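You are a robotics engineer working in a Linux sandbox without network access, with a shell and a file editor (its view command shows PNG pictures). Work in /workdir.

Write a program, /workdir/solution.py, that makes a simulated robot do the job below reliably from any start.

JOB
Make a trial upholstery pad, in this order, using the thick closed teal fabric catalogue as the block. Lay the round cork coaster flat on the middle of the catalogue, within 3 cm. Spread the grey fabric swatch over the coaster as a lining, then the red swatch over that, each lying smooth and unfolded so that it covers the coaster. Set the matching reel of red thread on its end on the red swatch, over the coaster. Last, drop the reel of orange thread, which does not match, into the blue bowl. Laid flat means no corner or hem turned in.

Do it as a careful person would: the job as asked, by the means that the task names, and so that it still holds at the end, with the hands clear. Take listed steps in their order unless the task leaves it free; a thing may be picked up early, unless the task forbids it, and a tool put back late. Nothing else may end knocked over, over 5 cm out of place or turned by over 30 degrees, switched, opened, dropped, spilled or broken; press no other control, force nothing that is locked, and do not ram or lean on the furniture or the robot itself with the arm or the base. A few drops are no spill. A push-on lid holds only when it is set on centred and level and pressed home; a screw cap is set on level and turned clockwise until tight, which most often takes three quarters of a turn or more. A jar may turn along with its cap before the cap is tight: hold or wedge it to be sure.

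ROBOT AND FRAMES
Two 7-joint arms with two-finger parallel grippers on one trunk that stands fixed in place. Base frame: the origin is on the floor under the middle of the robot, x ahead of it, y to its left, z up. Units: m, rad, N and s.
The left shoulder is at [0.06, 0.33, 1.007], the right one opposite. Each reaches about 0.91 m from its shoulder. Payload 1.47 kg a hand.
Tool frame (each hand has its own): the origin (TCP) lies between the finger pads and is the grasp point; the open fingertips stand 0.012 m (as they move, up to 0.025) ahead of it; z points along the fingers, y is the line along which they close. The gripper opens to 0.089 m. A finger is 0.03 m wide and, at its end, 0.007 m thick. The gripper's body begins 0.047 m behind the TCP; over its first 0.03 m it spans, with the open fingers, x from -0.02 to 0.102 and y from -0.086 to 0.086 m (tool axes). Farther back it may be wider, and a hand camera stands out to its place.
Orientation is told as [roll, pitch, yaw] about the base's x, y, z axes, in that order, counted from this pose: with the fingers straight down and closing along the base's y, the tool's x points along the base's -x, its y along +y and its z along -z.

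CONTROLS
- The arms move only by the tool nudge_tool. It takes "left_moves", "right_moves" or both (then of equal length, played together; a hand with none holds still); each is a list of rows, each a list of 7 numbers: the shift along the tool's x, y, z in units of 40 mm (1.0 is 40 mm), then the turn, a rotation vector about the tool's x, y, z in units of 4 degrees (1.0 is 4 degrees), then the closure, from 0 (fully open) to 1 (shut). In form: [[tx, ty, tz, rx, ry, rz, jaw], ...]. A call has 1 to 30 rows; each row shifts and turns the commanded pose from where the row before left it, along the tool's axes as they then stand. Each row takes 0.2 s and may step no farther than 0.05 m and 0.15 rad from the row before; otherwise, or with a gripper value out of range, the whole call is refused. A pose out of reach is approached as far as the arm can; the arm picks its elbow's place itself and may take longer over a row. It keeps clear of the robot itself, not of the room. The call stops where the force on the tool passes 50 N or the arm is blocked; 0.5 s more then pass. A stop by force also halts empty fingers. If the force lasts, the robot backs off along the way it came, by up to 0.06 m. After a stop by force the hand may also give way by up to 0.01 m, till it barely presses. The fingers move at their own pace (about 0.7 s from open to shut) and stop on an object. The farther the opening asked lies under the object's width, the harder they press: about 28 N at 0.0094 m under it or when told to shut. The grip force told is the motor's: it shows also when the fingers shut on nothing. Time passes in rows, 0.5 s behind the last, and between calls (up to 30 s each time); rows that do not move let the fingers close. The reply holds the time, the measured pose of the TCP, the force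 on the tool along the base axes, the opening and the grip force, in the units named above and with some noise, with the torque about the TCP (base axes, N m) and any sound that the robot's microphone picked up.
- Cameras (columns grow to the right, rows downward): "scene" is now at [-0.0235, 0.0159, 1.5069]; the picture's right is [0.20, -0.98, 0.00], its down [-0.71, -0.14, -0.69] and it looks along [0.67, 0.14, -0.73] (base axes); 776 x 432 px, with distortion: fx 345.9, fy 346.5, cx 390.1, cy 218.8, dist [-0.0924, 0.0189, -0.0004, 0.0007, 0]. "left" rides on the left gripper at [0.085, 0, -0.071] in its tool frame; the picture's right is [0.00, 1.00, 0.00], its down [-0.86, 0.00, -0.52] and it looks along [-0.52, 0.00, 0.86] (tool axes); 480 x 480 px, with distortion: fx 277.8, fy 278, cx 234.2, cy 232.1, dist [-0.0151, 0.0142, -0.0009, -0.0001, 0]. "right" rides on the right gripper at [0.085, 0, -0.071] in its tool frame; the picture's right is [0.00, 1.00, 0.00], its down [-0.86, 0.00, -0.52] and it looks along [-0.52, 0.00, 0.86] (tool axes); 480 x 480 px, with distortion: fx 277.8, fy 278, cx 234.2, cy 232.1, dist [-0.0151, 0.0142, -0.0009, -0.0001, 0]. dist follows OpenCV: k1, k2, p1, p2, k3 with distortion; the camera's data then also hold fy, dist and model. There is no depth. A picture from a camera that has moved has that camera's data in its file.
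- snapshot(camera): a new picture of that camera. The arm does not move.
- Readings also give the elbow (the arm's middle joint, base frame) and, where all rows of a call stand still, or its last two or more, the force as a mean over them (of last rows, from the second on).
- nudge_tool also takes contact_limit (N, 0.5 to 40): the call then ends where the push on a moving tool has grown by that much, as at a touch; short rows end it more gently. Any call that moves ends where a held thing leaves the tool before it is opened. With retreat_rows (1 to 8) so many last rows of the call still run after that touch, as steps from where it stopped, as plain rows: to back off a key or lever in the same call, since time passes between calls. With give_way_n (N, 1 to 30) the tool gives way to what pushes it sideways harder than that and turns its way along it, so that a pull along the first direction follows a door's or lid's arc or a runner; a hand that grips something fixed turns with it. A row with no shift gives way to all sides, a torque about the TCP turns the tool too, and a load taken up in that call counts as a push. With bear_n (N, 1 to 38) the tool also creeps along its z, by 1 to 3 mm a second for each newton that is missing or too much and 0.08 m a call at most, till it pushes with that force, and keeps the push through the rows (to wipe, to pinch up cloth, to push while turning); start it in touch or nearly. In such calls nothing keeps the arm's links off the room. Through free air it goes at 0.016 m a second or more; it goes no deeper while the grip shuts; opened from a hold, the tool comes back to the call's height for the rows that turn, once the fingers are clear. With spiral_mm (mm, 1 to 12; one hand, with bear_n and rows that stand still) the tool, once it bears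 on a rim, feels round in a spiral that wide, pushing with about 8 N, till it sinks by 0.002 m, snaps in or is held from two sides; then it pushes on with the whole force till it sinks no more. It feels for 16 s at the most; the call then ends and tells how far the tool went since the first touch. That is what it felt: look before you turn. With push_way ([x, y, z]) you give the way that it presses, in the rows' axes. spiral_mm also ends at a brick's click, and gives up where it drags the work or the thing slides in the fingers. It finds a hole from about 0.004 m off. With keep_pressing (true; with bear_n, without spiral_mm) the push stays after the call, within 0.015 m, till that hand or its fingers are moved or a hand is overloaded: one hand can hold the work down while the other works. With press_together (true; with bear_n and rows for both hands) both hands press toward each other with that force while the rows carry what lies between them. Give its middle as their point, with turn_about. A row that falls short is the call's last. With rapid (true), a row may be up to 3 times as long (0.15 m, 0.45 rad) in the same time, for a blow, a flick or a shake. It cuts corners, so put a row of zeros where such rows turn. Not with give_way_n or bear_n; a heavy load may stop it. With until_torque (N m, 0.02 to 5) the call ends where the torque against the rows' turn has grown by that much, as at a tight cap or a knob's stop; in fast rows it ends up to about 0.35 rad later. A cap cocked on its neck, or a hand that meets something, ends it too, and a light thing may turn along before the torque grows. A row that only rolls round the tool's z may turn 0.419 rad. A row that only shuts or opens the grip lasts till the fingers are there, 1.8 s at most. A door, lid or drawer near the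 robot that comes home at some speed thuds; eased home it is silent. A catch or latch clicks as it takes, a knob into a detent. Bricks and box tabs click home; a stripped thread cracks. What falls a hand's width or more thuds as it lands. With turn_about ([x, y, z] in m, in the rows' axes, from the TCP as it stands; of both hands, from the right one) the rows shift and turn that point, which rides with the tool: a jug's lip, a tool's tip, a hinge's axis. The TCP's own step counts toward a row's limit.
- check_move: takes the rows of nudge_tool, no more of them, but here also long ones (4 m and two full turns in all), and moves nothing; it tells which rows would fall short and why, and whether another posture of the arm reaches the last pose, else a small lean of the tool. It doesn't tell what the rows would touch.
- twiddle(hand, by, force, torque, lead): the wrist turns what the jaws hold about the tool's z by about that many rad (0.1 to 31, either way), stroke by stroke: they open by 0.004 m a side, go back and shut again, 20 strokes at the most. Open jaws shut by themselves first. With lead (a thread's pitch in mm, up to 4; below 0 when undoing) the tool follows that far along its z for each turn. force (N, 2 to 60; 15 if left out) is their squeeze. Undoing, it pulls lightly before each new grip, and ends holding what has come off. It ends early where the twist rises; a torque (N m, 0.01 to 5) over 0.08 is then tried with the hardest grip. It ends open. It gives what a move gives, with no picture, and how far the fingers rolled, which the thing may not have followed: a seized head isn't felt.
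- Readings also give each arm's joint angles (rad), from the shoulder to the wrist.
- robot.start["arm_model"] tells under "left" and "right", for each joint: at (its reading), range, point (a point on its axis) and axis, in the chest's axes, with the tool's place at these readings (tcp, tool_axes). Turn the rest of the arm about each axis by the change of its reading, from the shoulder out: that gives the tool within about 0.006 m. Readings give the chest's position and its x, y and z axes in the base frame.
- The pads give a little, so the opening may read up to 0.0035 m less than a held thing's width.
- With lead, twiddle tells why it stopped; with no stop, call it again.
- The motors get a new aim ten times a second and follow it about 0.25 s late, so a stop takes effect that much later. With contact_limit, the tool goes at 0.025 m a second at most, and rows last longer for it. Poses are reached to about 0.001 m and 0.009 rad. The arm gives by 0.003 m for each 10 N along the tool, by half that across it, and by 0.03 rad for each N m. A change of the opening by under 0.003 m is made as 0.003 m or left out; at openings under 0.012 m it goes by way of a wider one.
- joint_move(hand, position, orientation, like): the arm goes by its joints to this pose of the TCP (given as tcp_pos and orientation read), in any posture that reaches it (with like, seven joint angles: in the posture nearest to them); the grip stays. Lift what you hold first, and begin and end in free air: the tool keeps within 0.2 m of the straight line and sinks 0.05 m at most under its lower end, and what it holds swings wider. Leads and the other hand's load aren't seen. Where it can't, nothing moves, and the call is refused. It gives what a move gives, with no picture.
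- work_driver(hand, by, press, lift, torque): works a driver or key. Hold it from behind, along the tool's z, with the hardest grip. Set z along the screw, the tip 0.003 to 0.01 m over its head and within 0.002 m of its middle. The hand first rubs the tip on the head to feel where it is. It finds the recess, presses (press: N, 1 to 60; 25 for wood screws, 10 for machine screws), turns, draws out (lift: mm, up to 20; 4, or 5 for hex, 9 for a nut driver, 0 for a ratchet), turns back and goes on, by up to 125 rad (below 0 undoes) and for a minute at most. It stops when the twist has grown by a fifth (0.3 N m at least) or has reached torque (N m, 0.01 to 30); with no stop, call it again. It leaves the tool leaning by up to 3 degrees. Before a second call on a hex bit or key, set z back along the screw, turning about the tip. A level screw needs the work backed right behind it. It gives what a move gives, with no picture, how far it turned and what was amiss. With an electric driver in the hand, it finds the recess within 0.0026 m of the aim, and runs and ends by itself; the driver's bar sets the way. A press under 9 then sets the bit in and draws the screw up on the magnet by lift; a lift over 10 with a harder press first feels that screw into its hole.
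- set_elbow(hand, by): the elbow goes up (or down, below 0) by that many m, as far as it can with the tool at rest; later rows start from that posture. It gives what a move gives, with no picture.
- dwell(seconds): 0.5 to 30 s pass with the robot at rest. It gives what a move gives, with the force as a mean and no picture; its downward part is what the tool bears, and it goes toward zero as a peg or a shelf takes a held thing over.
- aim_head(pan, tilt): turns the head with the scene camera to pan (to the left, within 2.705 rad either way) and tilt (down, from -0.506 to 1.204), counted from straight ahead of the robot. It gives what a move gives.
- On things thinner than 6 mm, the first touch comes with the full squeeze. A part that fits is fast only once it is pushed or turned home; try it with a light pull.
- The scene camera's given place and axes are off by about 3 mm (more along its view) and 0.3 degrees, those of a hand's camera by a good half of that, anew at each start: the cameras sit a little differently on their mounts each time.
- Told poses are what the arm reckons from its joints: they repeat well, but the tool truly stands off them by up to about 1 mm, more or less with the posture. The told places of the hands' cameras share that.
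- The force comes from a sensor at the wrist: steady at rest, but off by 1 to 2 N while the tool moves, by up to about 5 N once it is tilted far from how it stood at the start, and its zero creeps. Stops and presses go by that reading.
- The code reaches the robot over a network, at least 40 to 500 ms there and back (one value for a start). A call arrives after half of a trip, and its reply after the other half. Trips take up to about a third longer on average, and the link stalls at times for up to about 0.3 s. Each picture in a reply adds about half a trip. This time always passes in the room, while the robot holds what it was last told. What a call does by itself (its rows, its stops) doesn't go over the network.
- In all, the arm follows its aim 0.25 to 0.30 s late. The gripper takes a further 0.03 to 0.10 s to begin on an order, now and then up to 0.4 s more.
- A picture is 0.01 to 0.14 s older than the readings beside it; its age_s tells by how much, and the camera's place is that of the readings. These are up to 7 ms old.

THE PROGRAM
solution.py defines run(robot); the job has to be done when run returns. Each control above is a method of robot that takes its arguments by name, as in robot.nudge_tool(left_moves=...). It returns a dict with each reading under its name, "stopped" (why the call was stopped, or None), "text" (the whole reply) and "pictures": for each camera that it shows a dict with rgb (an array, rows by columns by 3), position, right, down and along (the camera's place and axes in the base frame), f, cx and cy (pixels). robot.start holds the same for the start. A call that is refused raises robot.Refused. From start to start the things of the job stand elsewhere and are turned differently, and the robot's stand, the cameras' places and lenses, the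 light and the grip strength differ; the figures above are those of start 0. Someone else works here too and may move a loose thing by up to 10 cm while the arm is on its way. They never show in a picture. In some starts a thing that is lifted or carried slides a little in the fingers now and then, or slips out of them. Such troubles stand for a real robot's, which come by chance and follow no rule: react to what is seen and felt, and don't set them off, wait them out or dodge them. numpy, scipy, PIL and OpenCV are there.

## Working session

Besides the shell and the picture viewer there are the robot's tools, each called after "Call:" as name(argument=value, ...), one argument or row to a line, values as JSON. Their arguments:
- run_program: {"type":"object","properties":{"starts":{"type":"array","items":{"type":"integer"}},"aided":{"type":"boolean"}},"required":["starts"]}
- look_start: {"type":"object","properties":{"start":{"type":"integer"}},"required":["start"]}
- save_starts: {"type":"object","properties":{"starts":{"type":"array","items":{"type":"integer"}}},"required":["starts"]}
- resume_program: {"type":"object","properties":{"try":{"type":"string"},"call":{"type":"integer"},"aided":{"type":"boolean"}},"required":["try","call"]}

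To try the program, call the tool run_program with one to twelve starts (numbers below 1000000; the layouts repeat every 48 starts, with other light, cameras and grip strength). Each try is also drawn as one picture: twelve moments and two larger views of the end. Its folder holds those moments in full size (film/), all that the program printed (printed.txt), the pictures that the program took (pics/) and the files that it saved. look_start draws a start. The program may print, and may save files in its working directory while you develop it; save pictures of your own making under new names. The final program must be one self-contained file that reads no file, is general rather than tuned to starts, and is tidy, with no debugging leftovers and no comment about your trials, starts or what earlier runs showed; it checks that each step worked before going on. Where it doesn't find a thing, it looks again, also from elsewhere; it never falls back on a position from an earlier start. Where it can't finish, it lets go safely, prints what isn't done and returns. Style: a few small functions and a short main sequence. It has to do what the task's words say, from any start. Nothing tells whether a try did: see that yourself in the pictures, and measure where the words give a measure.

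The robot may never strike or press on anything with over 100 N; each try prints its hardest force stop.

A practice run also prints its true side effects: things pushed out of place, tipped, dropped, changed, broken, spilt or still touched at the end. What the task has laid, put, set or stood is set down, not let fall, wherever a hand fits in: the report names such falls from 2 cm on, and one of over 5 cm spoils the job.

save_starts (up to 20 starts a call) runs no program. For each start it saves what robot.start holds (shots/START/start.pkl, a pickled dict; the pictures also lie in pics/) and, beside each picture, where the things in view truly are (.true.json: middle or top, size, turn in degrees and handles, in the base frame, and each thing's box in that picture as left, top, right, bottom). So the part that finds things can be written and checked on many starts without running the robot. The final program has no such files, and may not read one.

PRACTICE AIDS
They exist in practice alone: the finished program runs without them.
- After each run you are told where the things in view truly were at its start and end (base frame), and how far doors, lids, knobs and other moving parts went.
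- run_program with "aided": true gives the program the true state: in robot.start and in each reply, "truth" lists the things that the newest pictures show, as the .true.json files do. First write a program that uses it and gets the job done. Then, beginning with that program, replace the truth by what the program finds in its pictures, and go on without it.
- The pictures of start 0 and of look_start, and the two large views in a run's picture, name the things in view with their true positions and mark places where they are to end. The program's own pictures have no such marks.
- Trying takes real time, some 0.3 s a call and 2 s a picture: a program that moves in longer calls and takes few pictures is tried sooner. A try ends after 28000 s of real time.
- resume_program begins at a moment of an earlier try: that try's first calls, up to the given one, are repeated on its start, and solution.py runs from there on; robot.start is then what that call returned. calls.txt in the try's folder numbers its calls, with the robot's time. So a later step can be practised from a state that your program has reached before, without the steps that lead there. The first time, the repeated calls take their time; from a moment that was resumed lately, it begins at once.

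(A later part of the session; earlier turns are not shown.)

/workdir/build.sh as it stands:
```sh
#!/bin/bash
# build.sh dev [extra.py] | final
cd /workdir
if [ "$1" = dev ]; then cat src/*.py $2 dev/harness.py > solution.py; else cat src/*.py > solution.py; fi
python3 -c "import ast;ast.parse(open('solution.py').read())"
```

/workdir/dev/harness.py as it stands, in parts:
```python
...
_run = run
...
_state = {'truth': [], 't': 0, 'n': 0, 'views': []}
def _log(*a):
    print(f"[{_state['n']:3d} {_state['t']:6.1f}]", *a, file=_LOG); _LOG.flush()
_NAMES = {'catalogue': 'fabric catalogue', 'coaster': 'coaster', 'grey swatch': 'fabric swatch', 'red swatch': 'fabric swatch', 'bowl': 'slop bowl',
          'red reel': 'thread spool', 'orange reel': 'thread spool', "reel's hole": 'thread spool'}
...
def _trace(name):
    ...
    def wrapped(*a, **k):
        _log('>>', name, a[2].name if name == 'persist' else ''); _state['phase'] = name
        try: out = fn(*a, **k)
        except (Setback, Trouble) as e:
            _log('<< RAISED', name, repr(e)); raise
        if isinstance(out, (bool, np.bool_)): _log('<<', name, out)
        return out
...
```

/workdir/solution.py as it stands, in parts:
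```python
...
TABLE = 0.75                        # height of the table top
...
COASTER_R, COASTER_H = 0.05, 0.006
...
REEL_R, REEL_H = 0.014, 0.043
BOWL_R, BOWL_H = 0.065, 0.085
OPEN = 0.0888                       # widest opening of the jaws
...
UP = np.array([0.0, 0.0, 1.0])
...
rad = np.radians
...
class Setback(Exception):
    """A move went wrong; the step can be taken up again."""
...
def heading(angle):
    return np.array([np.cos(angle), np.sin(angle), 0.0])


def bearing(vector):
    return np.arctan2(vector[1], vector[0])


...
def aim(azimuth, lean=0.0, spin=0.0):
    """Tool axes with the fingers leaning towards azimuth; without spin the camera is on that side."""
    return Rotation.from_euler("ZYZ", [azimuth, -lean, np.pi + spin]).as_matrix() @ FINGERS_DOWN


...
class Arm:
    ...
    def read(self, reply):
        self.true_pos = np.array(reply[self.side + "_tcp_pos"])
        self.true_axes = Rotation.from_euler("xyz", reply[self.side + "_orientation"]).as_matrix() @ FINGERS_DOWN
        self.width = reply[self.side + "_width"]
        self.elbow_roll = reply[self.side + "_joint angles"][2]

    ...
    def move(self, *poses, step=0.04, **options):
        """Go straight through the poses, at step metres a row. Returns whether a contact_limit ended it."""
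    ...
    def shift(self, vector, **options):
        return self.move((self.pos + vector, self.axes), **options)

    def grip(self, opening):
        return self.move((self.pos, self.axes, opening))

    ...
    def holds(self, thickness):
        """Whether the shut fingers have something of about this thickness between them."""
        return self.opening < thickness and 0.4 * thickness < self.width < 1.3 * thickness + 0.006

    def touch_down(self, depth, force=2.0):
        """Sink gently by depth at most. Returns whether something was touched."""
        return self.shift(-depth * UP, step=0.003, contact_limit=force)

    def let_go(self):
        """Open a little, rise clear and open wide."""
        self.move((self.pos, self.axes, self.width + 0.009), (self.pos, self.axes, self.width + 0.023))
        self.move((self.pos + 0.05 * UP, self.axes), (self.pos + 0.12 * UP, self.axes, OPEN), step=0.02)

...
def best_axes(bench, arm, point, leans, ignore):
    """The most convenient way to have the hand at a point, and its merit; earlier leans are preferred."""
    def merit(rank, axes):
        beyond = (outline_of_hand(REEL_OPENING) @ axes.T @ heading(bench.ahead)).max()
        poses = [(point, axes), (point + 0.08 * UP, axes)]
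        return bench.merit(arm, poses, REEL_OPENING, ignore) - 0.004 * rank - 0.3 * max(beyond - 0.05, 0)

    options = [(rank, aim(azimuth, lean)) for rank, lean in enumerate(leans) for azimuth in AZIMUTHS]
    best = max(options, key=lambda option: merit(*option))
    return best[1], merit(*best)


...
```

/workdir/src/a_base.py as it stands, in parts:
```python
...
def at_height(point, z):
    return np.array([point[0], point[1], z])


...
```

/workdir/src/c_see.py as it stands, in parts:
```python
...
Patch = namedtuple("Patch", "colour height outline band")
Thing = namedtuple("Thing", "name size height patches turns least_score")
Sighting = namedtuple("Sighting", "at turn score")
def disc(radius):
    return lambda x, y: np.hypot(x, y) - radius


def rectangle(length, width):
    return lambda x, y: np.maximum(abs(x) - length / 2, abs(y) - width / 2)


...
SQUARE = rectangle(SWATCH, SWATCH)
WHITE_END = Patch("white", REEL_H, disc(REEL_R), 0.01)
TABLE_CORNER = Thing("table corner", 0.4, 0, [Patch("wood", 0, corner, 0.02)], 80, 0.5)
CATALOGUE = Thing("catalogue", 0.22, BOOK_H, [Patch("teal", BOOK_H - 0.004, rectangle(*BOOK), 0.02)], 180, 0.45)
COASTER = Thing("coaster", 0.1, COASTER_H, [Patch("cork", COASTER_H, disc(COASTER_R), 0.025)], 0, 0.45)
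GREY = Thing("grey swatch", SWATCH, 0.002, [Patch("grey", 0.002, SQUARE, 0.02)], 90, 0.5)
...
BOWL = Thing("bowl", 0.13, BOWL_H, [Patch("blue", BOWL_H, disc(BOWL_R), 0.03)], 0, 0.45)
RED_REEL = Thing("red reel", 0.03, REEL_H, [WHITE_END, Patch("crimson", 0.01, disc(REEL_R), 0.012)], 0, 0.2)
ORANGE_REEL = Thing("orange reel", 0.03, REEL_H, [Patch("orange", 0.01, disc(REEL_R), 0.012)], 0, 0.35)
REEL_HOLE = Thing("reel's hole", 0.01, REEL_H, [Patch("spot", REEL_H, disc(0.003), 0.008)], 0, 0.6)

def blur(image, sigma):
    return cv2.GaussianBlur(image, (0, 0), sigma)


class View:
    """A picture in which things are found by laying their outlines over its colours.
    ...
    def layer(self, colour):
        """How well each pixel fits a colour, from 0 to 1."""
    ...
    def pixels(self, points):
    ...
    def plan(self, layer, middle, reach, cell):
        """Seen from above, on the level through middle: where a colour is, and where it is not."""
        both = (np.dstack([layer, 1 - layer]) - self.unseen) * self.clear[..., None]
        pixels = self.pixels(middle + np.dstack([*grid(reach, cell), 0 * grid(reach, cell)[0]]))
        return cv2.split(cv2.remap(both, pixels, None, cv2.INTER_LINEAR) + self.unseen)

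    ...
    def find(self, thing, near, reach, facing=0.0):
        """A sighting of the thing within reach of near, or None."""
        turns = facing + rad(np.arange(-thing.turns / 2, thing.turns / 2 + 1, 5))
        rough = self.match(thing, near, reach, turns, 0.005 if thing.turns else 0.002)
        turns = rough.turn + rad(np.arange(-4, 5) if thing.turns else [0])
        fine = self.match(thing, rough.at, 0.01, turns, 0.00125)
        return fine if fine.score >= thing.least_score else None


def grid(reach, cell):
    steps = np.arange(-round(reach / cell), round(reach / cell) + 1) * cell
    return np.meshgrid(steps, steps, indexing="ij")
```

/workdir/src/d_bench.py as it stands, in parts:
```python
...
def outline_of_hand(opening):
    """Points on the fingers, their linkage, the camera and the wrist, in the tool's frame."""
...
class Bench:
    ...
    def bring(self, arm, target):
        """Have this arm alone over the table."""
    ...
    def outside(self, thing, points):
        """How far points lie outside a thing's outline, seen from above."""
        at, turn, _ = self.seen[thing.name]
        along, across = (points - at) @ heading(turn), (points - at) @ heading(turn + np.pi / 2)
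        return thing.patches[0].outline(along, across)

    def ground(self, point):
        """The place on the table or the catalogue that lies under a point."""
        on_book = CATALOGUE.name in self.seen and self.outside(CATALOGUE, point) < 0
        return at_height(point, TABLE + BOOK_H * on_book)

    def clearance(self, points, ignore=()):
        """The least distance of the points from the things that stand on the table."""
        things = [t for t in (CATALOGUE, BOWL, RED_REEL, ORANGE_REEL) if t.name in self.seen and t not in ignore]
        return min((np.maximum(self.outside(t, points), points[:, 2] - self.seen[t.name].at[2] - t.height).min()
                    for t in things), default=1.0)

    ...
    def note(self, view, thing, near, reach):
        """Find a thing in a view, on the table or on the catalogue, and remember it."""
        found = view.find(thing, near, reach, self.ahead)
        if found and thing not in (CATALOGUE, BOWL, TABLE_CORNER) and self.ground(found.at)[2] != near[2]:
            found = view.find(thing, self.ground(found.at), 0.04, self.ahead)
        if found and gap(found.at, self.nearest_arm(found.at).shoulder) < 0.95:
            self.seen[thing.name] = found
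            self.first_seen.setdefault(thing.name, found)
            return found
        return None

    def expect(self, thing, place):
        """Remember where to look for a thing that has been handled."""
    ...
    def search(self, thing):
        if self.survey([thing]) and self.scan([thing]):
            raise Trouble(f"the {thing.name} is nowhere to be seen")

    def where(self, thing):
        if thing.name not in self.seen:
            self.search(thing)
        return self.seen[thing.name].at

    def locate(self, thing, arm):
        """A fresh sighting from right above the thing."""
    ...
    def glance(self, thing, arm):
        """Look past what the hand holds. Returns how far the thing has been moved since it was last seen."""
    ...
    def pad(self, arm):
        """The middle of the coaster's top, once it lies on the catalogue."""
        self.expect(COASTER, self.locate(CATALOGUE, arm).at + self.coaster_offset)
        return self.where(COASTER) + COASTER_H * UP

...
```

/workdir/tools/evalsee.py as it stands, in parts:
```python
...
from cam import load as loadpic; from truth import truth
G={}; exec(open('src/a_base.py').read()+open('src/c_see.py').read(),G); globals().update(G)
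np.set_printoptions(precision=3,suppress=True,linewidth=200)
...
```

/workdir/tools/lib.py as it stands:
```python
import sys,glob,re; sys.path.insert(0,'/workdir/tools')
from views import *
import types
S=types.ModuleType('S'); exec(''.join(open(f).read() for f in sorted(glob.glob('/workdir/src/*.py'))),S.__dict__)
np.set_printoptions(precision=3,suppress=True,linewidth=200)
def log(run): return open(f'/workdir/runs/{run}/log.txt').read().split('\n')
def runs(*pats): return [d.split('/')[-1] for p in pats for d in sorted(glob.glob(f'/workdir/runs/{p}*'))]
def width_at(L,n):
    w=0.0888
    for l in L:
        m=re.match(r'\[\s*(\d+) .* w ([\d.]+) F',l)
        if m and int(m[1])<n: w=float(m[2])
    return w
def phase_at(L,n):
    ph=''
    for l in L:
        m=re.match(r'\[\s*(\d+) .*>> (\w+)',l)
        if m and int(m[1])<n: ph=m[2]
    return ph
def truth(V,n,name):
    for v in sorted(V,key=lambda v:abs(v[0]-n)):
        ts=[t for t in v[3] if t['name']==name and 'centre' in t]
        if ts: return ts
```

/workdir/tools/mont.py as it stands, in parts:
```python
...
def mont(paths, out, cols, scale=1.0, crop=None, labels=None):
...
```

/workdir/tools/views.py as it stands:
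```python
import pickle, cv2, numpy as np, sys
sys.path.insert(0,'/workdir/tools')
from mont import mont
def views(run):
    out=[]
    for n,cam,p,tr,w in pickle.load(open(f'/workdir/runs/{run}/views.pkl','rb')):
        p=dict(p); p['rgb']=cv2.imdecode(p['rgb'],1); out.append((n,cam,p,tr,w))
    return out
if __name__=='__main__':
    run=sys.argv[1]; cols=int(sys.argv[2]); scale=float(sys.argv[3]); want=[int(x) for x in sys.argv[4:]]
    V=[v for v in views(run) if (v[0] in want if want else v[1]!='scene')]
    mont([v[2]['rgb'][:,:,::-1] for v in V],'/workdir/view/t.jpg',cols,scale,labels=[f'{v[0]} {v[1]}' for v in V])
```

View /workdir/view/t.jpg

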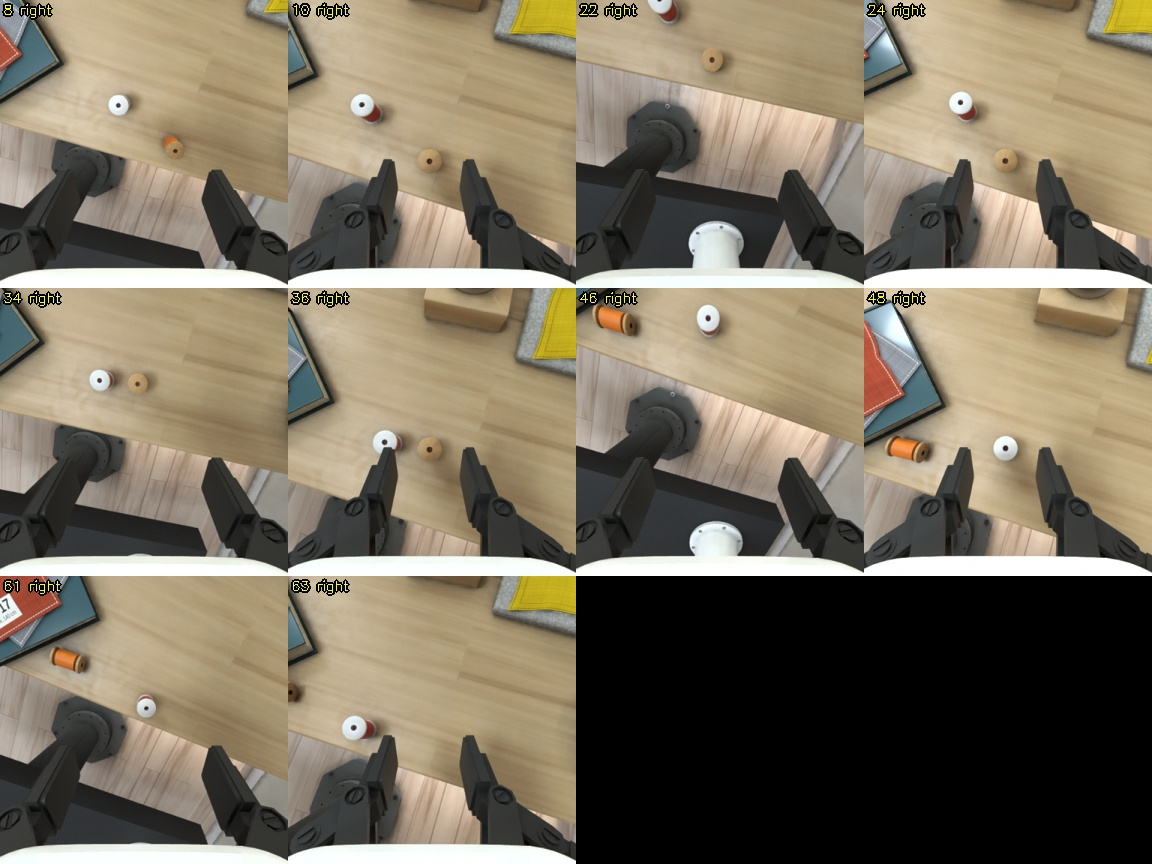

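```bash
cd /workdir && cat > /tmp/b.py <<'E'
import sys; sys.path.insert(0,'/workdir/tools')
from lib import *
RED_END=S.Thing('x',0.03,S.REEL_H,[S.WHITE_END,S.REEL_HOLE.patches[0]],0,0)
ims=[];labs=[]
for r in runs('015_start0','017'):
    V=views(r); L=log(r); D={v[0]:v for v in V}
    bowl=S.at_height(truth(V,999,'slop bowl')[0]['centre'],0.75)
    nb=[int(l[1:4]) for l in L if 'SEE bowl' in l][-1]
    out=''
    for v in (D[nb],V[-1]):
        w=S.View(v[2],0.0888); x,y=S.grid(0.05,0.002)
        a=[w.plan(w.layer(c),bowl+0.035*S.UP,0.05,0.002)[0][np.hypot(x,y)<0.048].sum()*4 for c in('wood','orange','cork')]
        out+=' | '+str(np.round(a))
        u=w.pixels((bowl+0.04*S.UP)[None,None])[0,0].astype(int); ims.append(v[2]['rgb'][max(u[1]-90,0):u[1]+90,u[0]-90:u[0]+90,::-1]); labs.append(r[4:])
    co=truth(V,999,'coaster')[0]['centre']; co=S.at_height([t for v in V for t in v[3] if t['name']=='coaster'][-1].get('top',co),0.786)
    n0=[int(l[1:4]) for l in L if '>> stand_red' in l][0]; n1=[int(l[1:4]) for l in L if '>> drop_or' in l][0]
    for v in ([v for v in V if v[0]>n0][0],D[n1]):
        w=S.View(v[2],0.0888); out+=' | pad %.2f %.2f'%(w.find(RED_END,co,0.05).score,w.find(S.REEL_HOLE._replace(least_score=0),co,0.05).score)
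    nh=[int(l[1:4]) for l in L if "hole" in l and ' ok ' in l][0]; at=np.array(re.search(r'ok \[(.*?)\]',[l for l in L if "hole" in l and ' ok ' in l][0])[1].split(),float)
    out+=' | hover %.2f'%S.View(D[nh][2],0.048).find(RED_END,at,0.03).score
    print(r,out)
mont(ims,'/workdir/view/t.jpg',9,0.9,labels=labs)
E
python3 /tmp/b.py
```

```text
015_start0  | [0. 0. 0.] | [601.   0. 428.] | pad 0.20 0.38 | pad 0.85 0.91 | hover 0.78
017_start14  | [0. 0. 0.] | [637.   0. 512.] | pad 0.23 0.56 | pad 0.84 0.93 | hover 0.84
017_start15  | [0. 0. 0.] | [631.  41. 570.] | pad 0.20 0.51 | pad 0.65 0.92 | hover 0.84
017_start18  | [0. 0. 0.] | [578.   0. 466.] | pad 0.28 0.53 | pad 0.77 0.88 | hover 0.84
017_start2  | [0. 0. 0.] | [673.   4. 568.] | pad 0.25 0.59 | pad 0.79 0.88 | hover 0.87
017_start31  | [0. 0. 0.] | [572.  16. 451.] | pad 0.26 0.52 | pad 0.86 0.93 | hover 0.73
017_start39  | [0. 0. 0.] | [602.   2. 406.] | pad 0.27 0.55 | pad 0.81 0.88 | hover 0.89
017_start44  | [0. 0. 0.] | [653.   3. 547.] | pad 0.27 0.54 | pad 0.84 0.91 | hover 0.77
017_start47  | [0. 0. 0.] | [581.   0. 433.] | pad 0.28 0.56 | pad 0.80 0.89 | hover 0.86
```

View /workdir/view/t.jpg

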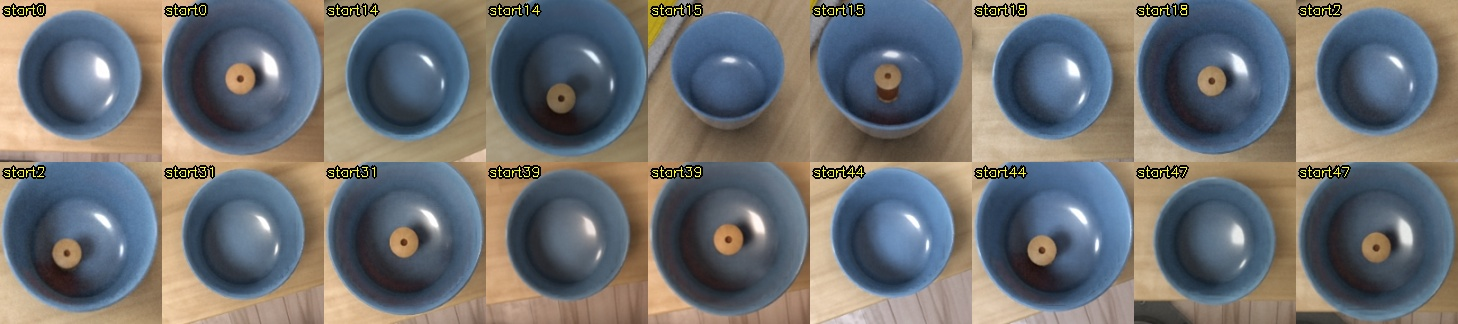

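```bash
cd /workdir && cat > src/g_reels.py <<'E'


# ---------------------------------------------------------------- the reels

REEL_OPENING = 0.048
REEL_GRIP = 0.036                   # height of the grasp point over a reel's foot
AZIMUTHS = rad(np.arange(-180, 180, 15))


def best_axes(bench, arm, reel, point, leans, azimuths=AZIMUTHS):
    """The most convenient way to have the hand at a point, and its merit; earlier leans are preferred."""
    def merit(rank, axes):
        beyond = (outline_of_hand(REEL_OPENING) @ axes.T @ heading(bench.ahead)).max()
        poses = [(point, axes), (point + 0.08 * UP, axes)]
        return bench.merit(arm, poses, REEL_OPENING, [reel]) - 0.004 * rank - 0.3 * max(beyond - 0.05, 0)

    options = [(rank, aim(azimuth, lean)) for rank, lean in enumerate(leans) for azimuth in azimuths]
    best = max(options, key=lambda option: merit(*option))
    return best[1], merit(*best)


def choose_reel_grip(bench, reel, goal):
    """The arm and the hand's axes that suit both taking a standing reel and bringing it to the goal."""
    plans = []
    for arm, (rank, lean) in product(bench.arms, enumerate(rad([40, 30, 15]))):
        take, easy = best_axes(bench, arm, reel, bench.where(reel) + REEL_GRIP * UP, [lean])
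        easy += best_axes(bench, arm, reel, goal + REEL_GRIP * UP, [lean])[1]
        plans.append((easy - 0.01 * rank, arm, take))
    return max(plans, key=lambda plan: plan[0])[1:]


def grasp(arm, point, axes):
    arm.move((point + 0.04 * UP, axes, REEL_OPENING))
    if not arm.move((point, axes), step=0.005, contact_limit=3):
        arm.move((point, axes, 0.032))
        arm.grip(0)
    if not arm.holds(2 * REEL_R):
        raise Setback("the reel was missed")


def take_reel(bench, arm, reel, end, axes):
    """Grip a reel, standing or toppled. Returns its foot and its axis in the tool's frame, or None."""
    foot = bench.footing(bench.where(reel))
    bench.bring(arm, foot)
    hover = foot + (REEL_GRIP + 0.06) * UP - 0.04 * axes[:, 2]
    arm.move((at_height(hover, 0.95) - 0.03 * axes[:, 2], axes, REEL_OPENING), (hover, axes))
    view = arm.view()
    standing, lying = view.find(end, foot, 0.035), view.find(reel.toppled, foot, 0.035)
    if standing:
        bench.seen[reel.name] = standing
        grasp(arm, standing.at + REEL_GRIP * UP, axes)
        return axes.T @ (standing.at - arm.pos), axes.T @ UP
    if lying:
        bench.seen[reel.name] = lying
        axes, _ = best_axes(bench, arm, reel, lying.at + 0.031 * UP, [rad(-30)], [lying.turn, lying.turn + np.pi])
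        forward = heading(bearing(axes[:, 0]))
        grasp(arm, lying.at + 0.031 * UP + 0.008 * forward, axes)
        return axes.T @ (lying.at + REEL_R * UP - REEL_H / 2 * forward - arm.pos), axes.T @ forward
    del bench.seen[reel.name]
    return None


def carry_reel(bench, arm, reel, goal, foot, axis):
    """Bring the reel upright to just above the goal, no higher than the things on the way demand."""
    axes, _ = best_axes(bench, arm, reel, goal + REEL_GRIP * UP, [np.arctan2(axis[0], -axis[2])])
    end = goal - axes @ foot
    for height in max(end[2], arm.pos[2]) + np.arange(0.018, 0.15, 0.02):
        way = [(at_height(arm.pos, height), arm.axes), (at_height(end, height), axes)]
        outline = np.vstack([outline_of_hand(2 * REEL_R), foot])
        points = [pos + outline @ turned.T for _, (pos, turned, _) in arm.rows(way, 0.04) if pos[2] > height - 1e-6]
        if bench.clearance(np.vstack(points), [reel]) > 0.015:
            break
    arm.move(*way, (end + 0.018 * UP, axes), step=0.015)


def stand_reel(bench, reel):
    """Stand the red reel on the pad."""
    arm, axes = choose_reel_grip(bench, reel, bench.footing(bench.where(COASTER)))
    goal = bench.footing(bench.pad(arm))
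    standing = bench.latest_view.find(RED_END, goal, 0.02)
    if standing:
        bench.seen[reel.name] = standing
        return True
    hold = take_reel(bench, arm, reel, RED_END, axes)
    if hold:
        carry_reel(bench, arm, reel, goal, *hold)
        arm.shift(bench.glance(CATALOGUE, arm), step=0.015)
        arm.touch_down(0.035)
        bench.expect(reel, arm.pos + arm.axes @ hold[0])
        arm.let_go()
    return False


def in_bowl(view, bowl):
    """Whether something of the warm colours of the orange reel shows through the bowl's mouth."""
    warm, _ = view.plan(view.layer("warm"), bowl + BOWL_H * UP, 0.06, 0.002)
    return warm[np.hypot(*grid(0.06, 0.002)) < BOWL_R - 0.012].sum() * 0.002 ** 2 > REEL_R ** 2


def drop_reel(bench, reel):
    """Lower the orange reel into the bowl's mouth and let it go."""
    arm, axes = choose_reel_grip(bench, reel, bench.where(BOWL) + BOWL_H * UP)
    bowl = bench.locate(BOWL, arm).at
    if in_bowl(bench.latest_view, bowl):
        return True
    hold = take_reel(bench, arm, reel, ORANGE_END, axes)
    if hold:
        carry_reel(bench, arm, reel, bowl + BOWL_H * UP, *hold)
        arm.shift(bench.glance(BOWL, arm), step=0.015)
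        arm.touch_down(arm.pos[2] - (TABLE + BOWL_H - 0.028 + 0.035 * arm.axes[2, 0]))
        bench.expect(reel, arm.pos)
        arm.let_go()
    return False
E
python3 - <<'E'
def sub(path, old, new, count=1):
    s=open(path).read(); assert old in s, (path, old); open(path,'w').write(s.replace(old,new,count))
def between(path, a, b):
    s=open(path).read(); return s[s.index(a):s.index(b) if b else None]
C='src/c_see.py'
sub(C,'''    "blue":''','''    "warm": [(0.25, -0.30), (0.40, 0.35)],
    "blue":''')
sub(C,'''Thing = namedtuple("Thing", "name size height patches turns least_score")''','''Thing = namedtuple("Thing", "name size height patches turns least_score toppled", defaults=[None])''')
sub(C,'''WHITE_END = Patch("white", REEL_H, disc(REEL_R), 0.01)
''','''WHITE_END = Patch("white", REEL_H, disc(REEL_R), 0.01)
HOLE = Patch("spot", REEL_H, disc(0.003), 0.008)
THREAD = rectangle(0.033, 0.025)
''')
sub(C,between(C,'RED_REEL =','\n\ndef blur'),'''RED_REEL = Thing("red reel", 0.03, REEL_H, [WHITE_END, Patch("crimson", 0.01, disc(REEL_R), 0.012)], 0, 0.2,
                 Thing("red reel", 0.05, 2 * REEL_R, [Patch("crimson", REEL_R, THREAD, 0.012)], 180, 0.6))
ORANGE_REEL = Thing("orange reel", 0.03, REEL_H, [Patch("orange", 0.01, disc(REEL_R), 0.012)], 0, 0.35,
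                    Thing("orange reel", 0.05, 2 * REEL_R, [Patch("orange", REEL_R, THREAD, 0.012)], 180, 0.6))
RED_END = Thing("red reel", 0.03, REEL_H, [WHITE_END, HOLE], 0, 0.48)
ORANGE_END = Thing("orange reel", 0.01, REEL_H, [HOLE], 0, 0.65)
''')
sub(C,"0.005 if thing.turns else 0.002)","0.005 if thing.size > 0.1 else 0.002)")
B='src/d_bench.py'
sub(B,'''    def clearance(self''','''    def footing(self, point):
        """The same, but on top of the finished pad where that is in the way."""
        return self.ground(point) + (COASTER_H + 0.002) * UP * (self.outside(COASTER, point) < 0.015)

    def clearance(self''')
sub(B,'''            return found
        return None

    def expect''','''            return found
        return thing.toppled and self.note(view, thing.toppled, near, reach)

    def expect''')
E
cat > dev/inject.py <<'E'

# dev only: let things slip at chosen moments, to practise the recoveries
import os as _os
_PLAN = {}
def _experiment(robot):
    seed = int(abs(robot.start['left_tcp_pos'][0]) * 1e4 + abs(robot.start['right_tcp_pos'][1]) * 1e6) + _SEED
    rng = np.random.default_rng(seed)
    left = dict(_SLIPS)
    nudge = robot.nudge_tool
    class R:
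        start = robot.start; Refused = robot.Refused
        def __getattr__(s, n): return getattr(robot, n)
        def nudge_tool(s, **kw):
            key = 'left_moves' if 'left_moves' in kw else 'right_moves'; side = key[:-6]; rows = kw[key]
            ph = (_state.get('step'), _state.get('phase'))
            if ph in left and len(kw) == 1 and len(rows) > 4 and all(r[6] > 0.999 for r in rows):
                if left[ph] > 0: left[ph] -= 1
                else:
                    del left[ph]
                    k = int(rng.integers(2, len(rows) - 1)) if len(rows) < 29 else int(rng.integers(2, 27))
                    w = {'coaster': 0.03, 'grey swatch': 0.014, 'red swatch': 0.014}.get(ph[0], 0.034)
                    rows = [list(r) for r in rows[:k + 2]]
                    for r in rows[-2:]: r[6] = 1 - w / OPEN
                    if ph[0].endswith('reel') and _TIP:
                        rows = rows[:-2] + [[0, 0, 0, *(np.array([0, 1.8, 0])), 1.0]] * 7 + rows[-2:]
                    nudge(**{key: rows[:30]})
                    r = dict(nudge(**{key: [[0] * 6 + [1 - w / OPEN]] * 2 + [[0] * 6 + [1.0]]}))
                    r['stopped'] = r['text'] = 'the held thing left the tool'
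                    _log('!!!! injected slip', ph, k)
                    return r
            return nudge(**kw)
    _run(R())
E
python3 - <<'E'
s=open('/workdir/dev/harness.py').read()
s=s.replace("_state['phase'] = name\n","_state['phase'] = name\n        if name == 'persist': _state['step'] = a[2].name\n")
open('/workdir/dev/harness.py','w').write(s)
E
./build.sh dev && python3 -m pyflakes solution.py 2>&1 | head
```

```text
python3.13: No module named pyflakes
```

Call:
run_program(
  starts=[14,3,7,20],
  aided=true,
)

```text
start 14: the program ran to its end; ended at 272 s after 146 calls; force stops 0; side effects: none; picture: runs/020_start14/film.png
truly, at the start (base frame, m): coaster middle [0.489, 0.301, 0.753], turned 132.0 degrees; fabric catalogue middle [0.497, 0.068, 0.764], turned 135.0 degrees; fabric swatch middle [0.746, 0.139, 0.751], its own corners [[0.679, 0.203, 0.751], [0.683, 0.074, 0.751], [0.812, 0.076, 0.751], [0.808, 0.205, 0.751]], 100% lying open; coaster top [0.489, 0.301, 0.756], turned 132.0 degrees; fabric swatch middle [0.746, -0.021, 0.751], its own corners [[0.684, 0.047, 0.752], [0.678, -0.082, 0.751], [0.807, -0.089, 0.751], [0.813, 0.04, 0.751]], 100% lying open; thread spool middle [0.451, -0.125, 0.771], turned 176.0 degrees; thread spool middle [0.441, -0.271, 0.771], turned -30.0 degrees; slop bowl middle [0.516, -0.535, 0.793], turned 156.0 degrees; fabric catalogue cover middle [0.495, 0.065, 0.776], turned to -0.0 degrees (shut 0.0, open 178.0); spare sofa leg middle [0.75, -0.21, 0.879], turned -86.0 degrees; spare corner block middle [0.75, -0.21, 0.769], turned -86.0 degrees
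truly, at the end (base frame, m): fabric catalogue middle [0.497, 0.068, 0.764], turned 135.0 degrees; fabric swatch middle [0.5, 0.058, 0.783], its own corners [[0.505, 0.148, 0.779], [0.41, 0.061, 0.779], [0.498, -0.033, 0.779], [0.589, 0.059, 0.779]], 100% lying open; coaster top [0.501, 0.068, 0.784], turned 152.0 degrees; fabric swatch middle [0.5, 0.073, 0.785], its own corners [[0.41, 0.054, 0.781], [0.521, -0.013, 0.781], [0.587, 0.087, 0.779], [0.481, 0.161, 0.779]], 100% lying open; thread spool middle [0.501, 0.069, 0.808], turned -169.0 degrees; thread spool middle [0.513, -0.537, 0.777], turned -81.0 degrees; slop bowl middle [0.516, -0.535, 0.793], turned 156.0 degrees
truly, parts that move: fabric catalogue cover turns from 0 (shut) to 178 (open) degrees: -0 at the start, -0 to -0 on the way, -0 at the end; sewing drawer slides from 0 (shut) to 320 (open) mm: 0 at the start, 0 to 0 on the way, 0 at the end; sticky lint roll turns from 0 (shut) to 360 (open) degrees: -0 at the start, -0 to -0 on the way, -0 at the end; dial turns from 0 (shut) to 355 (open) degrees: 0 at the start, 0 to 0 on the way, 0 at the end; linen drawer slides from 0 (shut) to 320 (open) mm: 0 at the start, 0 to 0 on the way, 0 at the end; iron heat dial turns from 0 (shut) to 270 (open) degrees: 0 at the start, 0 to 0 on the way, 0 at the end

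start 3: the program ran to its end; ended at 276 s after 146 calls; force stops 0; side effects: none; picture: runs/020_start3/film.png
truly, at the start (base frame, m): coaster middle [0.552, 0.323, 0.753], turned 71.0 degrees; fabric catalogue middle [0.547, 0.047, 0.764], turned 124.0 degrees; fabric swatch middle [0.796, 0.139, 0.751], its own corners [[0.729, 0.203, 0.751], [0.733, 0.074, 0.751], [0.862, 0.076, 0.751], [0.858, 0.205, 0.751]], 100% lying open; coaster top [0.552, 0.323, 0.756], turned 71.0 degrees; fabric swatch middle [0.796, -0.021, 0.751], its own corners [[0.734, 0.047, 0.752], [0.728, -0.082, 0.751], [0.857, -0.089, 0.751], [0.863, 0.04, 0.751]], 100% lying open; thread spool middle [0.459, -0.324, 0.771], turned -14.0 degrees; thread spool middle [0.652, -0.207, 0.771], turned 132.0 degrees; slop bowl middle [0.615, -0.463, 0.793], turned -83.0 degrees; fabric catalogue cover middle [0.544, 0.045, 0.776], turned to -0.0 degrees (shut 0.0, open 178.0)
truly, at the end (base frame, m): fabric catalogue middle [0.547, 0.047, 0.764], turned 124.0 degrees; fabric swatch middle [0.544, 0.037, 0.783], its own corners [[0.544, 0.129, 0.779], [0.453, 0.036, 0.779], [0.546, -0.054, 0.779], [0.633, 0.042, 0.779]], 100% lying open; coaster top [0.552, 0.048, 0.784], turned 98.0 degrees; fabric swatch middle [0.55, 0.052, 0.785], its own corners [[0.459, 0.063, 0.779], [0.541, -0.036, 0.781], [0.639, 0.038, 0.78], [0.561, 0.141, 0.779]], 100% lying open; thread spool middle [0.551, 0.048, 0.808], turned 32.0 degrees; thread spool middle [0.618, -0.463, 0.777], turned 122.0 degrees; slop bowl middle [0.615, -0.463, 0.793], turned -83.0 degrees
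truly, parts that move: fabric catalogue cover turns from 0 (shut) to 178 (open) degrees: -0 at the start, -0 to -0 on the way, -0 at the end; sewing drawer slides from 0 (shut) to 320 (open) mm: 0 at the start, 0 to 0 on the way, 0 at the end; sticky lint roll turns from 0 (shut) to 360 (open) degrees: -0 at the start, -0 to -0 on the way, -0 at the end; right light switch rocker turns from -7 (shut) to 7 (open) degrees: 7 at the start, 7 to 7 on the way, 7 at the end; left light switch rocker turns from -7 (shut) to 7 (open) degrees: 7 at the start, 7 to 7 on the way, 7 at the end; dial turns from 0 (shut) to 355 (open) degrees: 0 at the start, 0 to 0 on the way, 0 at the end; linen drawer slides from 0 (shut) to 320 (open) mm: 0 at the start, 0 to 0 on the way, 0 at the end; iron heat dial turns from 0 (shut) to 270 (open) degrees: 0 at the start, 0 to 0 on the way, 0 at the end

start 7: the program ran to its end; ended at 317 s after 168 calls; force stops 0; side effects: none; picture: runs/020_start7/film.png
truly, at the start (base frame, m): coaster middle [0.663, 0.301, 0.753], turned 46.0 degrees; fabric catalogue middle [0.572, -0.091, 0.764], turned -91.0 degrees; fabric swatch middle [0.846, 0.089, 0.751], its own corners [[0.779, 0.153, 0.751], [0.783, 0.024, 0.751], [0.912, 0.026, 0.751], [0.908, 0.155, 0.751]], 100% lying open; coaster top [0.663, 0.301, 0.756], turned 46.0 degrees; fabric swatch middle [0.846, -0.071, 0.751], its own corners [[0.784, -0.002, 0.752], [0.778, -0.132, 0.751], [0.907, -0.139, 0.751], [0.913, -0.009, 0.751]], 100% lying open; thread spool middle [0.586, -0.368, 0.771], turned -175.0 degrees; thread spool middle [0.697, -0.107, 0.771], turned -76.0 degrees; slop bowl middle [0.594, -0.496, 0.793], turned -147.0 degrees; fabric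 catalogue cover middle [0.575, -0.091, 0.776], turned to -0.0 degrees (shut 0.0, open 178.0)
truly, at the end (base frame, m): fabric catalogue middle [0.572, -0.091, 0.764], turned -91.0 degrees; fabric swatch middle [0.575, -0.098, 0.783], its own corners [[0.519, -0.026, 0.779], [0.504, -0.154, 0.779], [0.632, -0.169, 0.779], [0.644, -0.04, 0.779]], 100% lying open; coaster top [0.574, -0.093, 0.784], turned 80.0 degrees; fabric swatch middle [0.574, -0.084, 0.785], its own corners [[0.499, -0.031, 0.779], [0.524, -0.157, 0.781], [0.644, -0.139, 0.779], [0.626, -0.011, 0.779]], 100% lying open; thread spool middle [0.573, -0.093, 0.808], turned -131.0 degrees; thread spool middle [0.595, -0.491, 0.77], turned -122.0 degrees; slop bowl middle [0.594, -0.496, 0.793], turned -147.0 degrees
truly, parts that move: fabric catalogue cover turns from 0 (shut) to 178 (open) degrees: -0 at the start, -0 to -0 on the way, -0 at the end; sewing drawer slides from 0 (shut) to 320 (open) mm: 0 at the start, 0 to 0 on the way, 0 at the end; sticky lint roll turns from 0 (shut) to 360 (open) degrees: -0 at the start, -0 to -0 on the way, -0 at the end; dial turns from 0 (shut) to 355 (open) degrees: 0 at the start, 0 to 0 on the way, 0 at the end; linen drawer slides from 0 (shut) to 320 (open) mm: 0 at the start, 0 to 0 on the way, 0 at the end

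start 20: the program ran to its end; ended at 555 s after 247 calls; force stops 0; side effects: none; picture: runs/020_start20/film.png
truly, at the start (base frame, m): coaster middle [0.648, 0.324, 0.753], turned 96.0 degrees; fabric catalogue middle [0.536, 0.103, 0.764], turned 91.0 degrees; fabric swatch middle [0.796, 0.089, 0.751], its own corners [[0.729, 0.153, 0.751], [0.733, 0.024, 0.751], [0.862, 0.026, 0.751], [0.858, 0.155, 0.751]], 100% lying open; coaster top [0.648, 0.324, 0.756], turned 96.0 degrees; fabric swatch middle [0.796, -0.071, 0.751], its own corners [[0.734, -0.003, 0.752], [0.728, -0.132, 0.751], [0.857, -0.139, 0.751], [0.863, -0.01, 0.751]], 100% lying open; thread spool middle [0.541, -0.263, 0.771], turned -71.0 degrees; thread spool middle [0.7, -0.251, 0.771], turned -23.0 degrees; slop bowl middle [0.523, -0.559, 0.793], turned -40.0 degrees; fabric catalogue cover middle [0.532, 0.103, 0.776], turned to -0.0 degrees (shut 0.0, open 178.0)
truly, at the end (base frame, m): fabric catalogue middle [0.536, 0.103, 0.764], turned 91.0 degrees; fabric swatch middle [0.536, 0.099, 0.783], its own corners [[0.475, 0.166, 0.779], [0.47, 0.037, 0.779], [0.599, 0.033, 0.779], [0.597, 0.163, 0.779]], 100% lying open; coaster top [0.537, 0.107, 0.784], turned 122.0 degrees; fabric swatch middle [0.543, 0.106, 0.785], its own corners [[0.468, 0.158, 0.78], [0.492, 0.032, 0.78], [0.615, 0.052, 0.779], [0.594, 0.18, 0.779]], 100% lying open; thread spool middle [0.576, -0.224, 0.764], turned -95.0 degrees; thread spool middle [0.703, -0.252, 0.771], turned -22.0 degrees; slop bowl middle [0.523, -0.559, 0.793], turned -40.0 degrees
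truly, parts that move: fabric catalogue cover turns from 0 (shut) to 178 (open) degrees: -0 at the start, -0 to -0 on the way, -0 at the end; sewing drawer slides from 0 (shut) to 320 (open) mm: 0 at the start, 0 to 0 on the way, 0 at the end; sticky lint roll turns from 0 (shut) to 360 (open) degrees: -0 at the start, -0 to -0 on the way, -0 at the end; dial turns from 0 (shut) to 355 (open) degrees: 0 at the start, 0 to 0 on the way, 0 at the end
Stopped: the red reel does not come to its place. Not done: stand the red reel on the pad; drop the orange reel into the bowl.
```

```bash
cd /workdir && sed -n '/persist red reel/,$p' runs/020_start20/log.txt | cut -c1-210 | head -75
```

```text
[122  278.4] >> persist red reel
[123  280.8]   nudge l [0.404 0.168 1.08 ] w 0.0888 F [0.4 0.9 0.2] q [ 0.4 -0.5  0.   2.2  0.   1.2 -0. ] el 1.29  
[124  283.7]   joint l [0.209 0.68  1.079] w 0.0888 F [-0.1  0.8  0.4] q [-1.2 -0.5 -0.   2.2  0.   1.2 -0. ] el 1.29  
[125  287.0]   joint r [ 0.341 -0.073  1.08 ] w 0.0888 F [-0.3  0.   0.4] q [ 0.7 -0.5  0.   2.2  0.   1.2 -0. ] el 1.29  
[126  289.1]   nudge r [0.443 0.019 0.996] w 0.0888 F [-0.1  0.1  0.5] q [ 0.7 -0.1  0.   2.3  0.   0.5 -0. ] el 1.3  
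[127  289.1] SEE catalogue 0.73 ok [0.537 0.104 0.75 ] -89 err [1. 1.] centre=[0.536, 0.103, 0.764] tilt=0
[127  289.1] SEE red reel 0.01 NO [0.511 0.093 0.786] 0 err [-30. 356.] centre=[0.541, -0.263, 0.771] tilt=0
[127  289.1] >> take_reel 
[128  293.1]   nudge r [ 0.523 -0.264  0.877] w 0.0481 F [0.1 0.3 0.2] q [-1.3 -0.2  1.4  2.7 -0.5 -0.3  0.6] el 1.3  
[129  293.1] SEE red reel 0.81 ok [ 0.54  -0.263  0.75 ] 0 err [-1.  0.] centre=[0.541, -0.263, 0.771] tilt=0
[129  293.1] SEE red reel 0.00 NO [ 0.53  -0.264  0.75 ] -88 err [-11.  -1.] centre=[0.541, -0.263, 0.771] tilt=0
[130  295.0]   nudge r [ 0.54  -0.263  0.826] w 0.0481 F [0.3 0.2 0.2] q [-2.  -0.4  2.1  2.7 -0.4 -0.5  0.7] el 1.27  
[131  297.7]   nudge r [ 0.54  -0.262  0.786] w 0.0481 F [-0.3  0.4  0.3] q [-2.1 -0.6  2.2  2.6 -0.4 -0.6  0.8] el 1.24 {'contact_limit': 3} 
[132  299.4]   nudge r [ 0.54  -0.262  0.786] w 0.032 F [-0.2  0.3  0.3] q [-2.1 -0.6  2.2  2.6 -0.4 -0.6  0.8] el 1.24  
[133  300.6]   nudge r [ 0.54  -0.262  0.786] w 0.0271 F [0.  0.3 0.7] q [-2.1 -0.6  2.2  2.6 -0.4 -0.6  0.8] el 1.24  
[133  300.6] >> carry_reel 
[134  303.9]   nudge r [ 0.539 -0.188  0.84 ] w 0.0 F [0.1 0.3 0.2] q [-1.7 -0.7  1.7  2.5 -1.1 -0.7  1.4] el 1.22  !! stopped in row 10 (right hand): the held thing left the tool; the commanded pose is now the
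[134  303.9] << RAISED carry_reel Setback('stopped in row 10 (right hand): the held thing left the tool; the commanded pose is now the measured one')
[135  305.6]   nudge r [ 0.539 -0.188  0.84 ] w 0.0228 F [0.2 0.2 0. ] q [-1.7 -0.7  1.7  2.5 -1.1 -0.7  1.4] el 1.22  
[136  307.9]   nudge r [ 0.54  -0.188  0.96 ] w 0.0888 F [-0.2  0.5 -0.4] q [-1.5 -0.6  1.4  2.2 -1.8 -0.7  2.1] el 1.25  
[137  309.9]   nudge r [ 0.425 -0.223  1.08 ] w 0.0888 F [ 0.  -0.1  0.1] q [-1.7 -0.7  1.2  1.7 -2.4 -1.5  2.4] el 1.25  
[138  315.3]   joint r [ 0.34  -0.074  1.08 ] w 0.0888 F [0.  0.  0.1] q [ 0.7 -0.5  0.   2.2  0.   1.2 -0. ] el 1.29  
[139  317.3]   nudge r [0.445 0.02  0.995] w 0.0888 F [-0.3  0.2  0.1] q [ 0.7 -0.1  0.   2.3  0.   0.5 -0. ] el 1.3  
[140  317.3] SEE catalogue 0.73 ok [0.537 0.104 0.75 ] -89 err [1. 1.] centre=[0.536, 0.103, 0.764] tilt=0
[140  317.3] SEE red reel 0.00 NO [0.511 0.093 0.786] 0 err [-65. 317.] centre=[0.576, -0.224, 0.764] tilt=90
[140  317.3] >> take_reel 
[141  321.0]   nudge r [ 0.514 -0.187  0.877] w 0.0483 F [-0.1  0.2  0.1] q [-0.6 -0.   0.8  2.5 -1.7  0.1  1.9] el 1.3  
[142  321.0] SEE red reel 0.09 NO [ 0.561 -0.21   0.75 ] 0 err [-15.  14.] centre=[0.576, -0.224, 0.764] tilt=90
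[142  321.0] SEE red reel 0.54 NO [ 0.572 -0.218  0.75 ] -46 err [-4.  6.] centre=[0.576, -0.224, 0.764] tilt=90
[143  324.5]   nudge r [ 0.423 -0.217  1.08 ] w 0.0483 F [ 0.  -0.1  0.1] q [ 0.3 -0.5 -0.   2.2 -0.   1.2  0. ] el 1.29  
[144  327.4]   joint r [ 0.169 -0.694  1.08 ] w 0.0483 F [ 0.  -0.1  0.6] q [-1.2 -0.5 -0.   2.2 -0.   1.2  0. ] el 1.29  
[146  328.7] SEE red reel 0.07 NO [ 0.596 -0.224  0.75 ] -3 err [20. -0.] centre=[0.576, -0.224, 0.764] tilt=90
[146  328.7] SEE red reel 0.69 ok [ 0.592 -0.226  0.75 ] -9 err [16. -2.] centre=[0.576, -0.224, 0.764] tilt=90
[147  334.1]   joint r [ 0.341 -0.074  1.081] w 0.0483 F [-0.2 -0.2  0.3] q [ 0.7 -0.5  0.   2.2  0.   1.2 -0. ] el 1.29  
[148  336.0]   nudge r [0.445 0.02  0.997] w 0.0483 F [-0.6  0.3  0.3] q [ 0.7 -0.1  0.   2.3  0.   0.5 -0. ] el 1.3  
[149  336.0] SEE catalogue 0.73 ok [0.537 0.104 0.75 ] -89 err [1. 1.] centre=[0.536, 0.103, 0.764] tilt=0
[149  336.0] SEE red reel 0.01 NO [0.511 0.093 0.786] 0 err [-65. 317.] centre=[0.576, -0.224, 0.764] tilt=90
[149  336.0] >> take_reel 
[150  339.7]   nudge r [ 0.567 -0.225  0.878] w 0.0483 F [0.3 0.2 0.8] q [-0.2  0.1  0.3  2.3 -1.7  0.1  1.8] el 1.29  
[151  339.7] SEE red reel 0.04 NO [ 0.588 -0.23   0.75 ] 0 err [12. -6.] centre=[0.576, -0.224, 0.764] tilt=90
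[151  339.7] SEE red reel 0.89 ok [ 0.576 -0.224  0.75 ] -5 err [0. 0.] centre=[0.576, -0.224, 0.764] tilt=90
[152  343.5]   nudge r [ 0.584 -0.224  0.821] w 0.0483 F [ 0.1 -0.2  0.4] q [-0.2  0.9  0.5  1.2 -0.2  1.6  0.4] el 1.16  
[153  346.4]   nudge r [ 0.584 -0.223  0.784] w 0.0483 F [ 0.  -0.4  0.7] q [-0.2  0.9  0.5  1.3 -0.2  1.5  0.4] el 1.14 {'contact_limit': 3} 
[153  346.4] << RAISED take_reel Setback('the reel was missed')
[154  348.2]   nudge r [ 0.584 -0.224  0.784] w 0.0715 F [ 0.2 -0.2  0.6] q [-0.2  0.9  0.5  1.3 -0.2  1.5  0.4] el 1.14  
[155  350.5]   nudge r [ 0.584 -0.224  0.904] w 0.0883 F [ 0.1 -0.4  0.3] q [-0.2  0.8  0.5  1.1 -0.2  1.8  0.4] el 1.18  
[156  353.5]   nudge r [0.446 0.018 0.996] w 0.0883 F [-0.2 -0.2  0.2] q [-0.2 -0.2  0.9  2.3  0.3  0.5 -0.2] el 1.3  
[157  353.5] SEE catalogue 0.72 ok [0.537 0.104 0.75 ] -89 err [1. 1.] centre=[0.536, 0.103, 0.764] tilt=0
[157  353.5] SEE red reel 0.02 NO [0.511 0.093 0.786] 0 err [-65. 317.] centre=[0.576, -0.224, 0.764] tilt=90
[157  353.5] >> take_reel 
[158  356.2]   nudge r [ 0.342 -0.075  1.08 ] w 0.0883 F [-0.3 -0.1 -0.2] q [-0.  -0.6  0.6  2.2  0.4  1.3 -0.3] el 1.27  
[159  357.9]   joint r [ 0.432 -0.254  1.079] w 0.0883 F [-0.2 -0.1  0.6] q [ 0.2 -0.5  0.   2.2  0.   1.2 -0. ] el 1.29  
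[160  360.8]   nudge r [ 0.558 -0.224  0.877] w 0.0481 F [0.1 0.1 0.6] q [-1.   0.2  1.2  2.4 -1.8  0.2  1.7] el 1.29  
[161  360.8] SEE red reel 0.05 NO [ 0.588 -0.229  0.75 ] 0 err [12. -5.] centre=[0.576, -0.224, 0.764] tilt=90
[161  360.8] SEE red reel 0.89 ok [ 0.577 -0.223  0.75 ] -4 err [1. 1.] centre=[0.576, -0.224, 0.764] tilt=90
[162  364.5]   nudge r [ 0.585 -0.224  0.821] w 0.0481 F [ 0.3 -0.1  0.6] q [-0.4  1.1  0.9  1.2 -0.6  1.7  0.6] el 1.12  
[163  367.2]   nudge r [ 0.586 -0.224  0.784] w 0.0481 F [ 0.  -0.2  0.4] q [-0.4  1.1  0.9  1.2 -0.6  1.6  0.6] el 1.11 {'contact_limit': 3} 
[163  367.2] << RAISED take_reel Setback('the reel was missed')
[164  368.9]   nudge r [ 0.586 -0.224  0.785] w 0.0708 F [ 0.  -0.3  0.4] q [-0.4  1.1  0.9  1.2 -0.6  1.6  0.6] el 1.11  
[165  371.4]   nudge r [ 0.585 -0.224  0.904] w 0.0888 F [ 0.  -0.4  0.5] q [-0.4  1.   1.   1.1 -0.5  1.9  0.6] el 1.15  
[166  373.6]   nudge r [ 0.432 -0.254  1.08 ] w 0.0888 F [0.6 0.2 1. ] q [-1.8  0.8  2.4  2.2 -0.6  1.4  0.5] el 1.25  
[167  377.6]   joint r [ 0.341 -0.074  1.08 ] w 0.0888 F [-0.1  0.   0.3] q [ 0.7 -0.5  0.   2.2  0.   1.2 -0. ] el 1.29  
[168  379.4]   nudge r [0.445 0.021 0.997] w 0.0888 F [-0.3  0.1  0.2] q [ 0.7 -0.1  0.   2.3  0.   0.5 -0. ] el 1.3  
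[169  379.4] SEE catalogue 0.73 ok [0.537 0.104 0.75 ] -89 err [1. 1.] centre=[0.536, 0.103, 0.764] tilt=0
[169  379.4] SEE red reel 0.00 NO [0.524 0.088 0.786] 0 err [-52. 312.] centre=[0.576, -0.224, 0.764] tilt=90
[169  379.4] >> take_reel 
[170  383.3]   nudge r [ 0.56  -0.224  0.877] w 0.0481 F [0.2 0.3 0.3] q [-0.3  0.1  0.4  2.4 -1.7  0.1  1.8] el 1.29  
[171  383.3] SEE red reel 0.05 NO [ 0.588 -0.23   0.75 ] 0 err [12. -6.] centre=[0.576, -0.224, 0.764] tilt=90
[171  383.3] SEE red reel 0.88 ok [ 0.576 -0.224  0.75 ] -4 err [-0. -0.] centre=[0.576, -0.224, 0.764] tilt=90
[172  387.2]   nudge r [ 0.584 -0.224  0.822] w 0.0481 F [ 0.1 -0.1  0.3] q [-0.2  0.9  0.5  1.2 -0.2  1.6  0.4] el 1.16  
[173  390.1]   nudge r [ 0.584 -0.224  0.784] w 0.0481 F [ 0.2 -0.3  0.6] q [-0.2  0.9  0.5  1.3 -0.3  1.5  0.4] el 1.14 {'contact_limit': 3} 
[173  390.1] << RAISED take_reel Setback('the reel was missed')
[174  391.8]   nudge r [ 0.584 -0.224  0.784] w 0.0713 F [ 0.4 -0.2  0.5] q [-0.2  0.9  0.5  1.3 -0.3  1.5  0.4] el 1.14  
[175  394.0]   nudge r [ 0.584 -0.224  0.903] w 0.0883 F [ 0.  -0.2  0.1] q [-0.2  0.8  0.5  1.1 -0.2  1.8  0.4] el 1.18  
[176  397.0]   nudge r [0.446 0.019 0.995] w 0.0883 F [-0.2  0.1  0.3] q [-0.2 -0.2  0.9  2.3  0.3  0.5 -0.2] el 1.3  
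```

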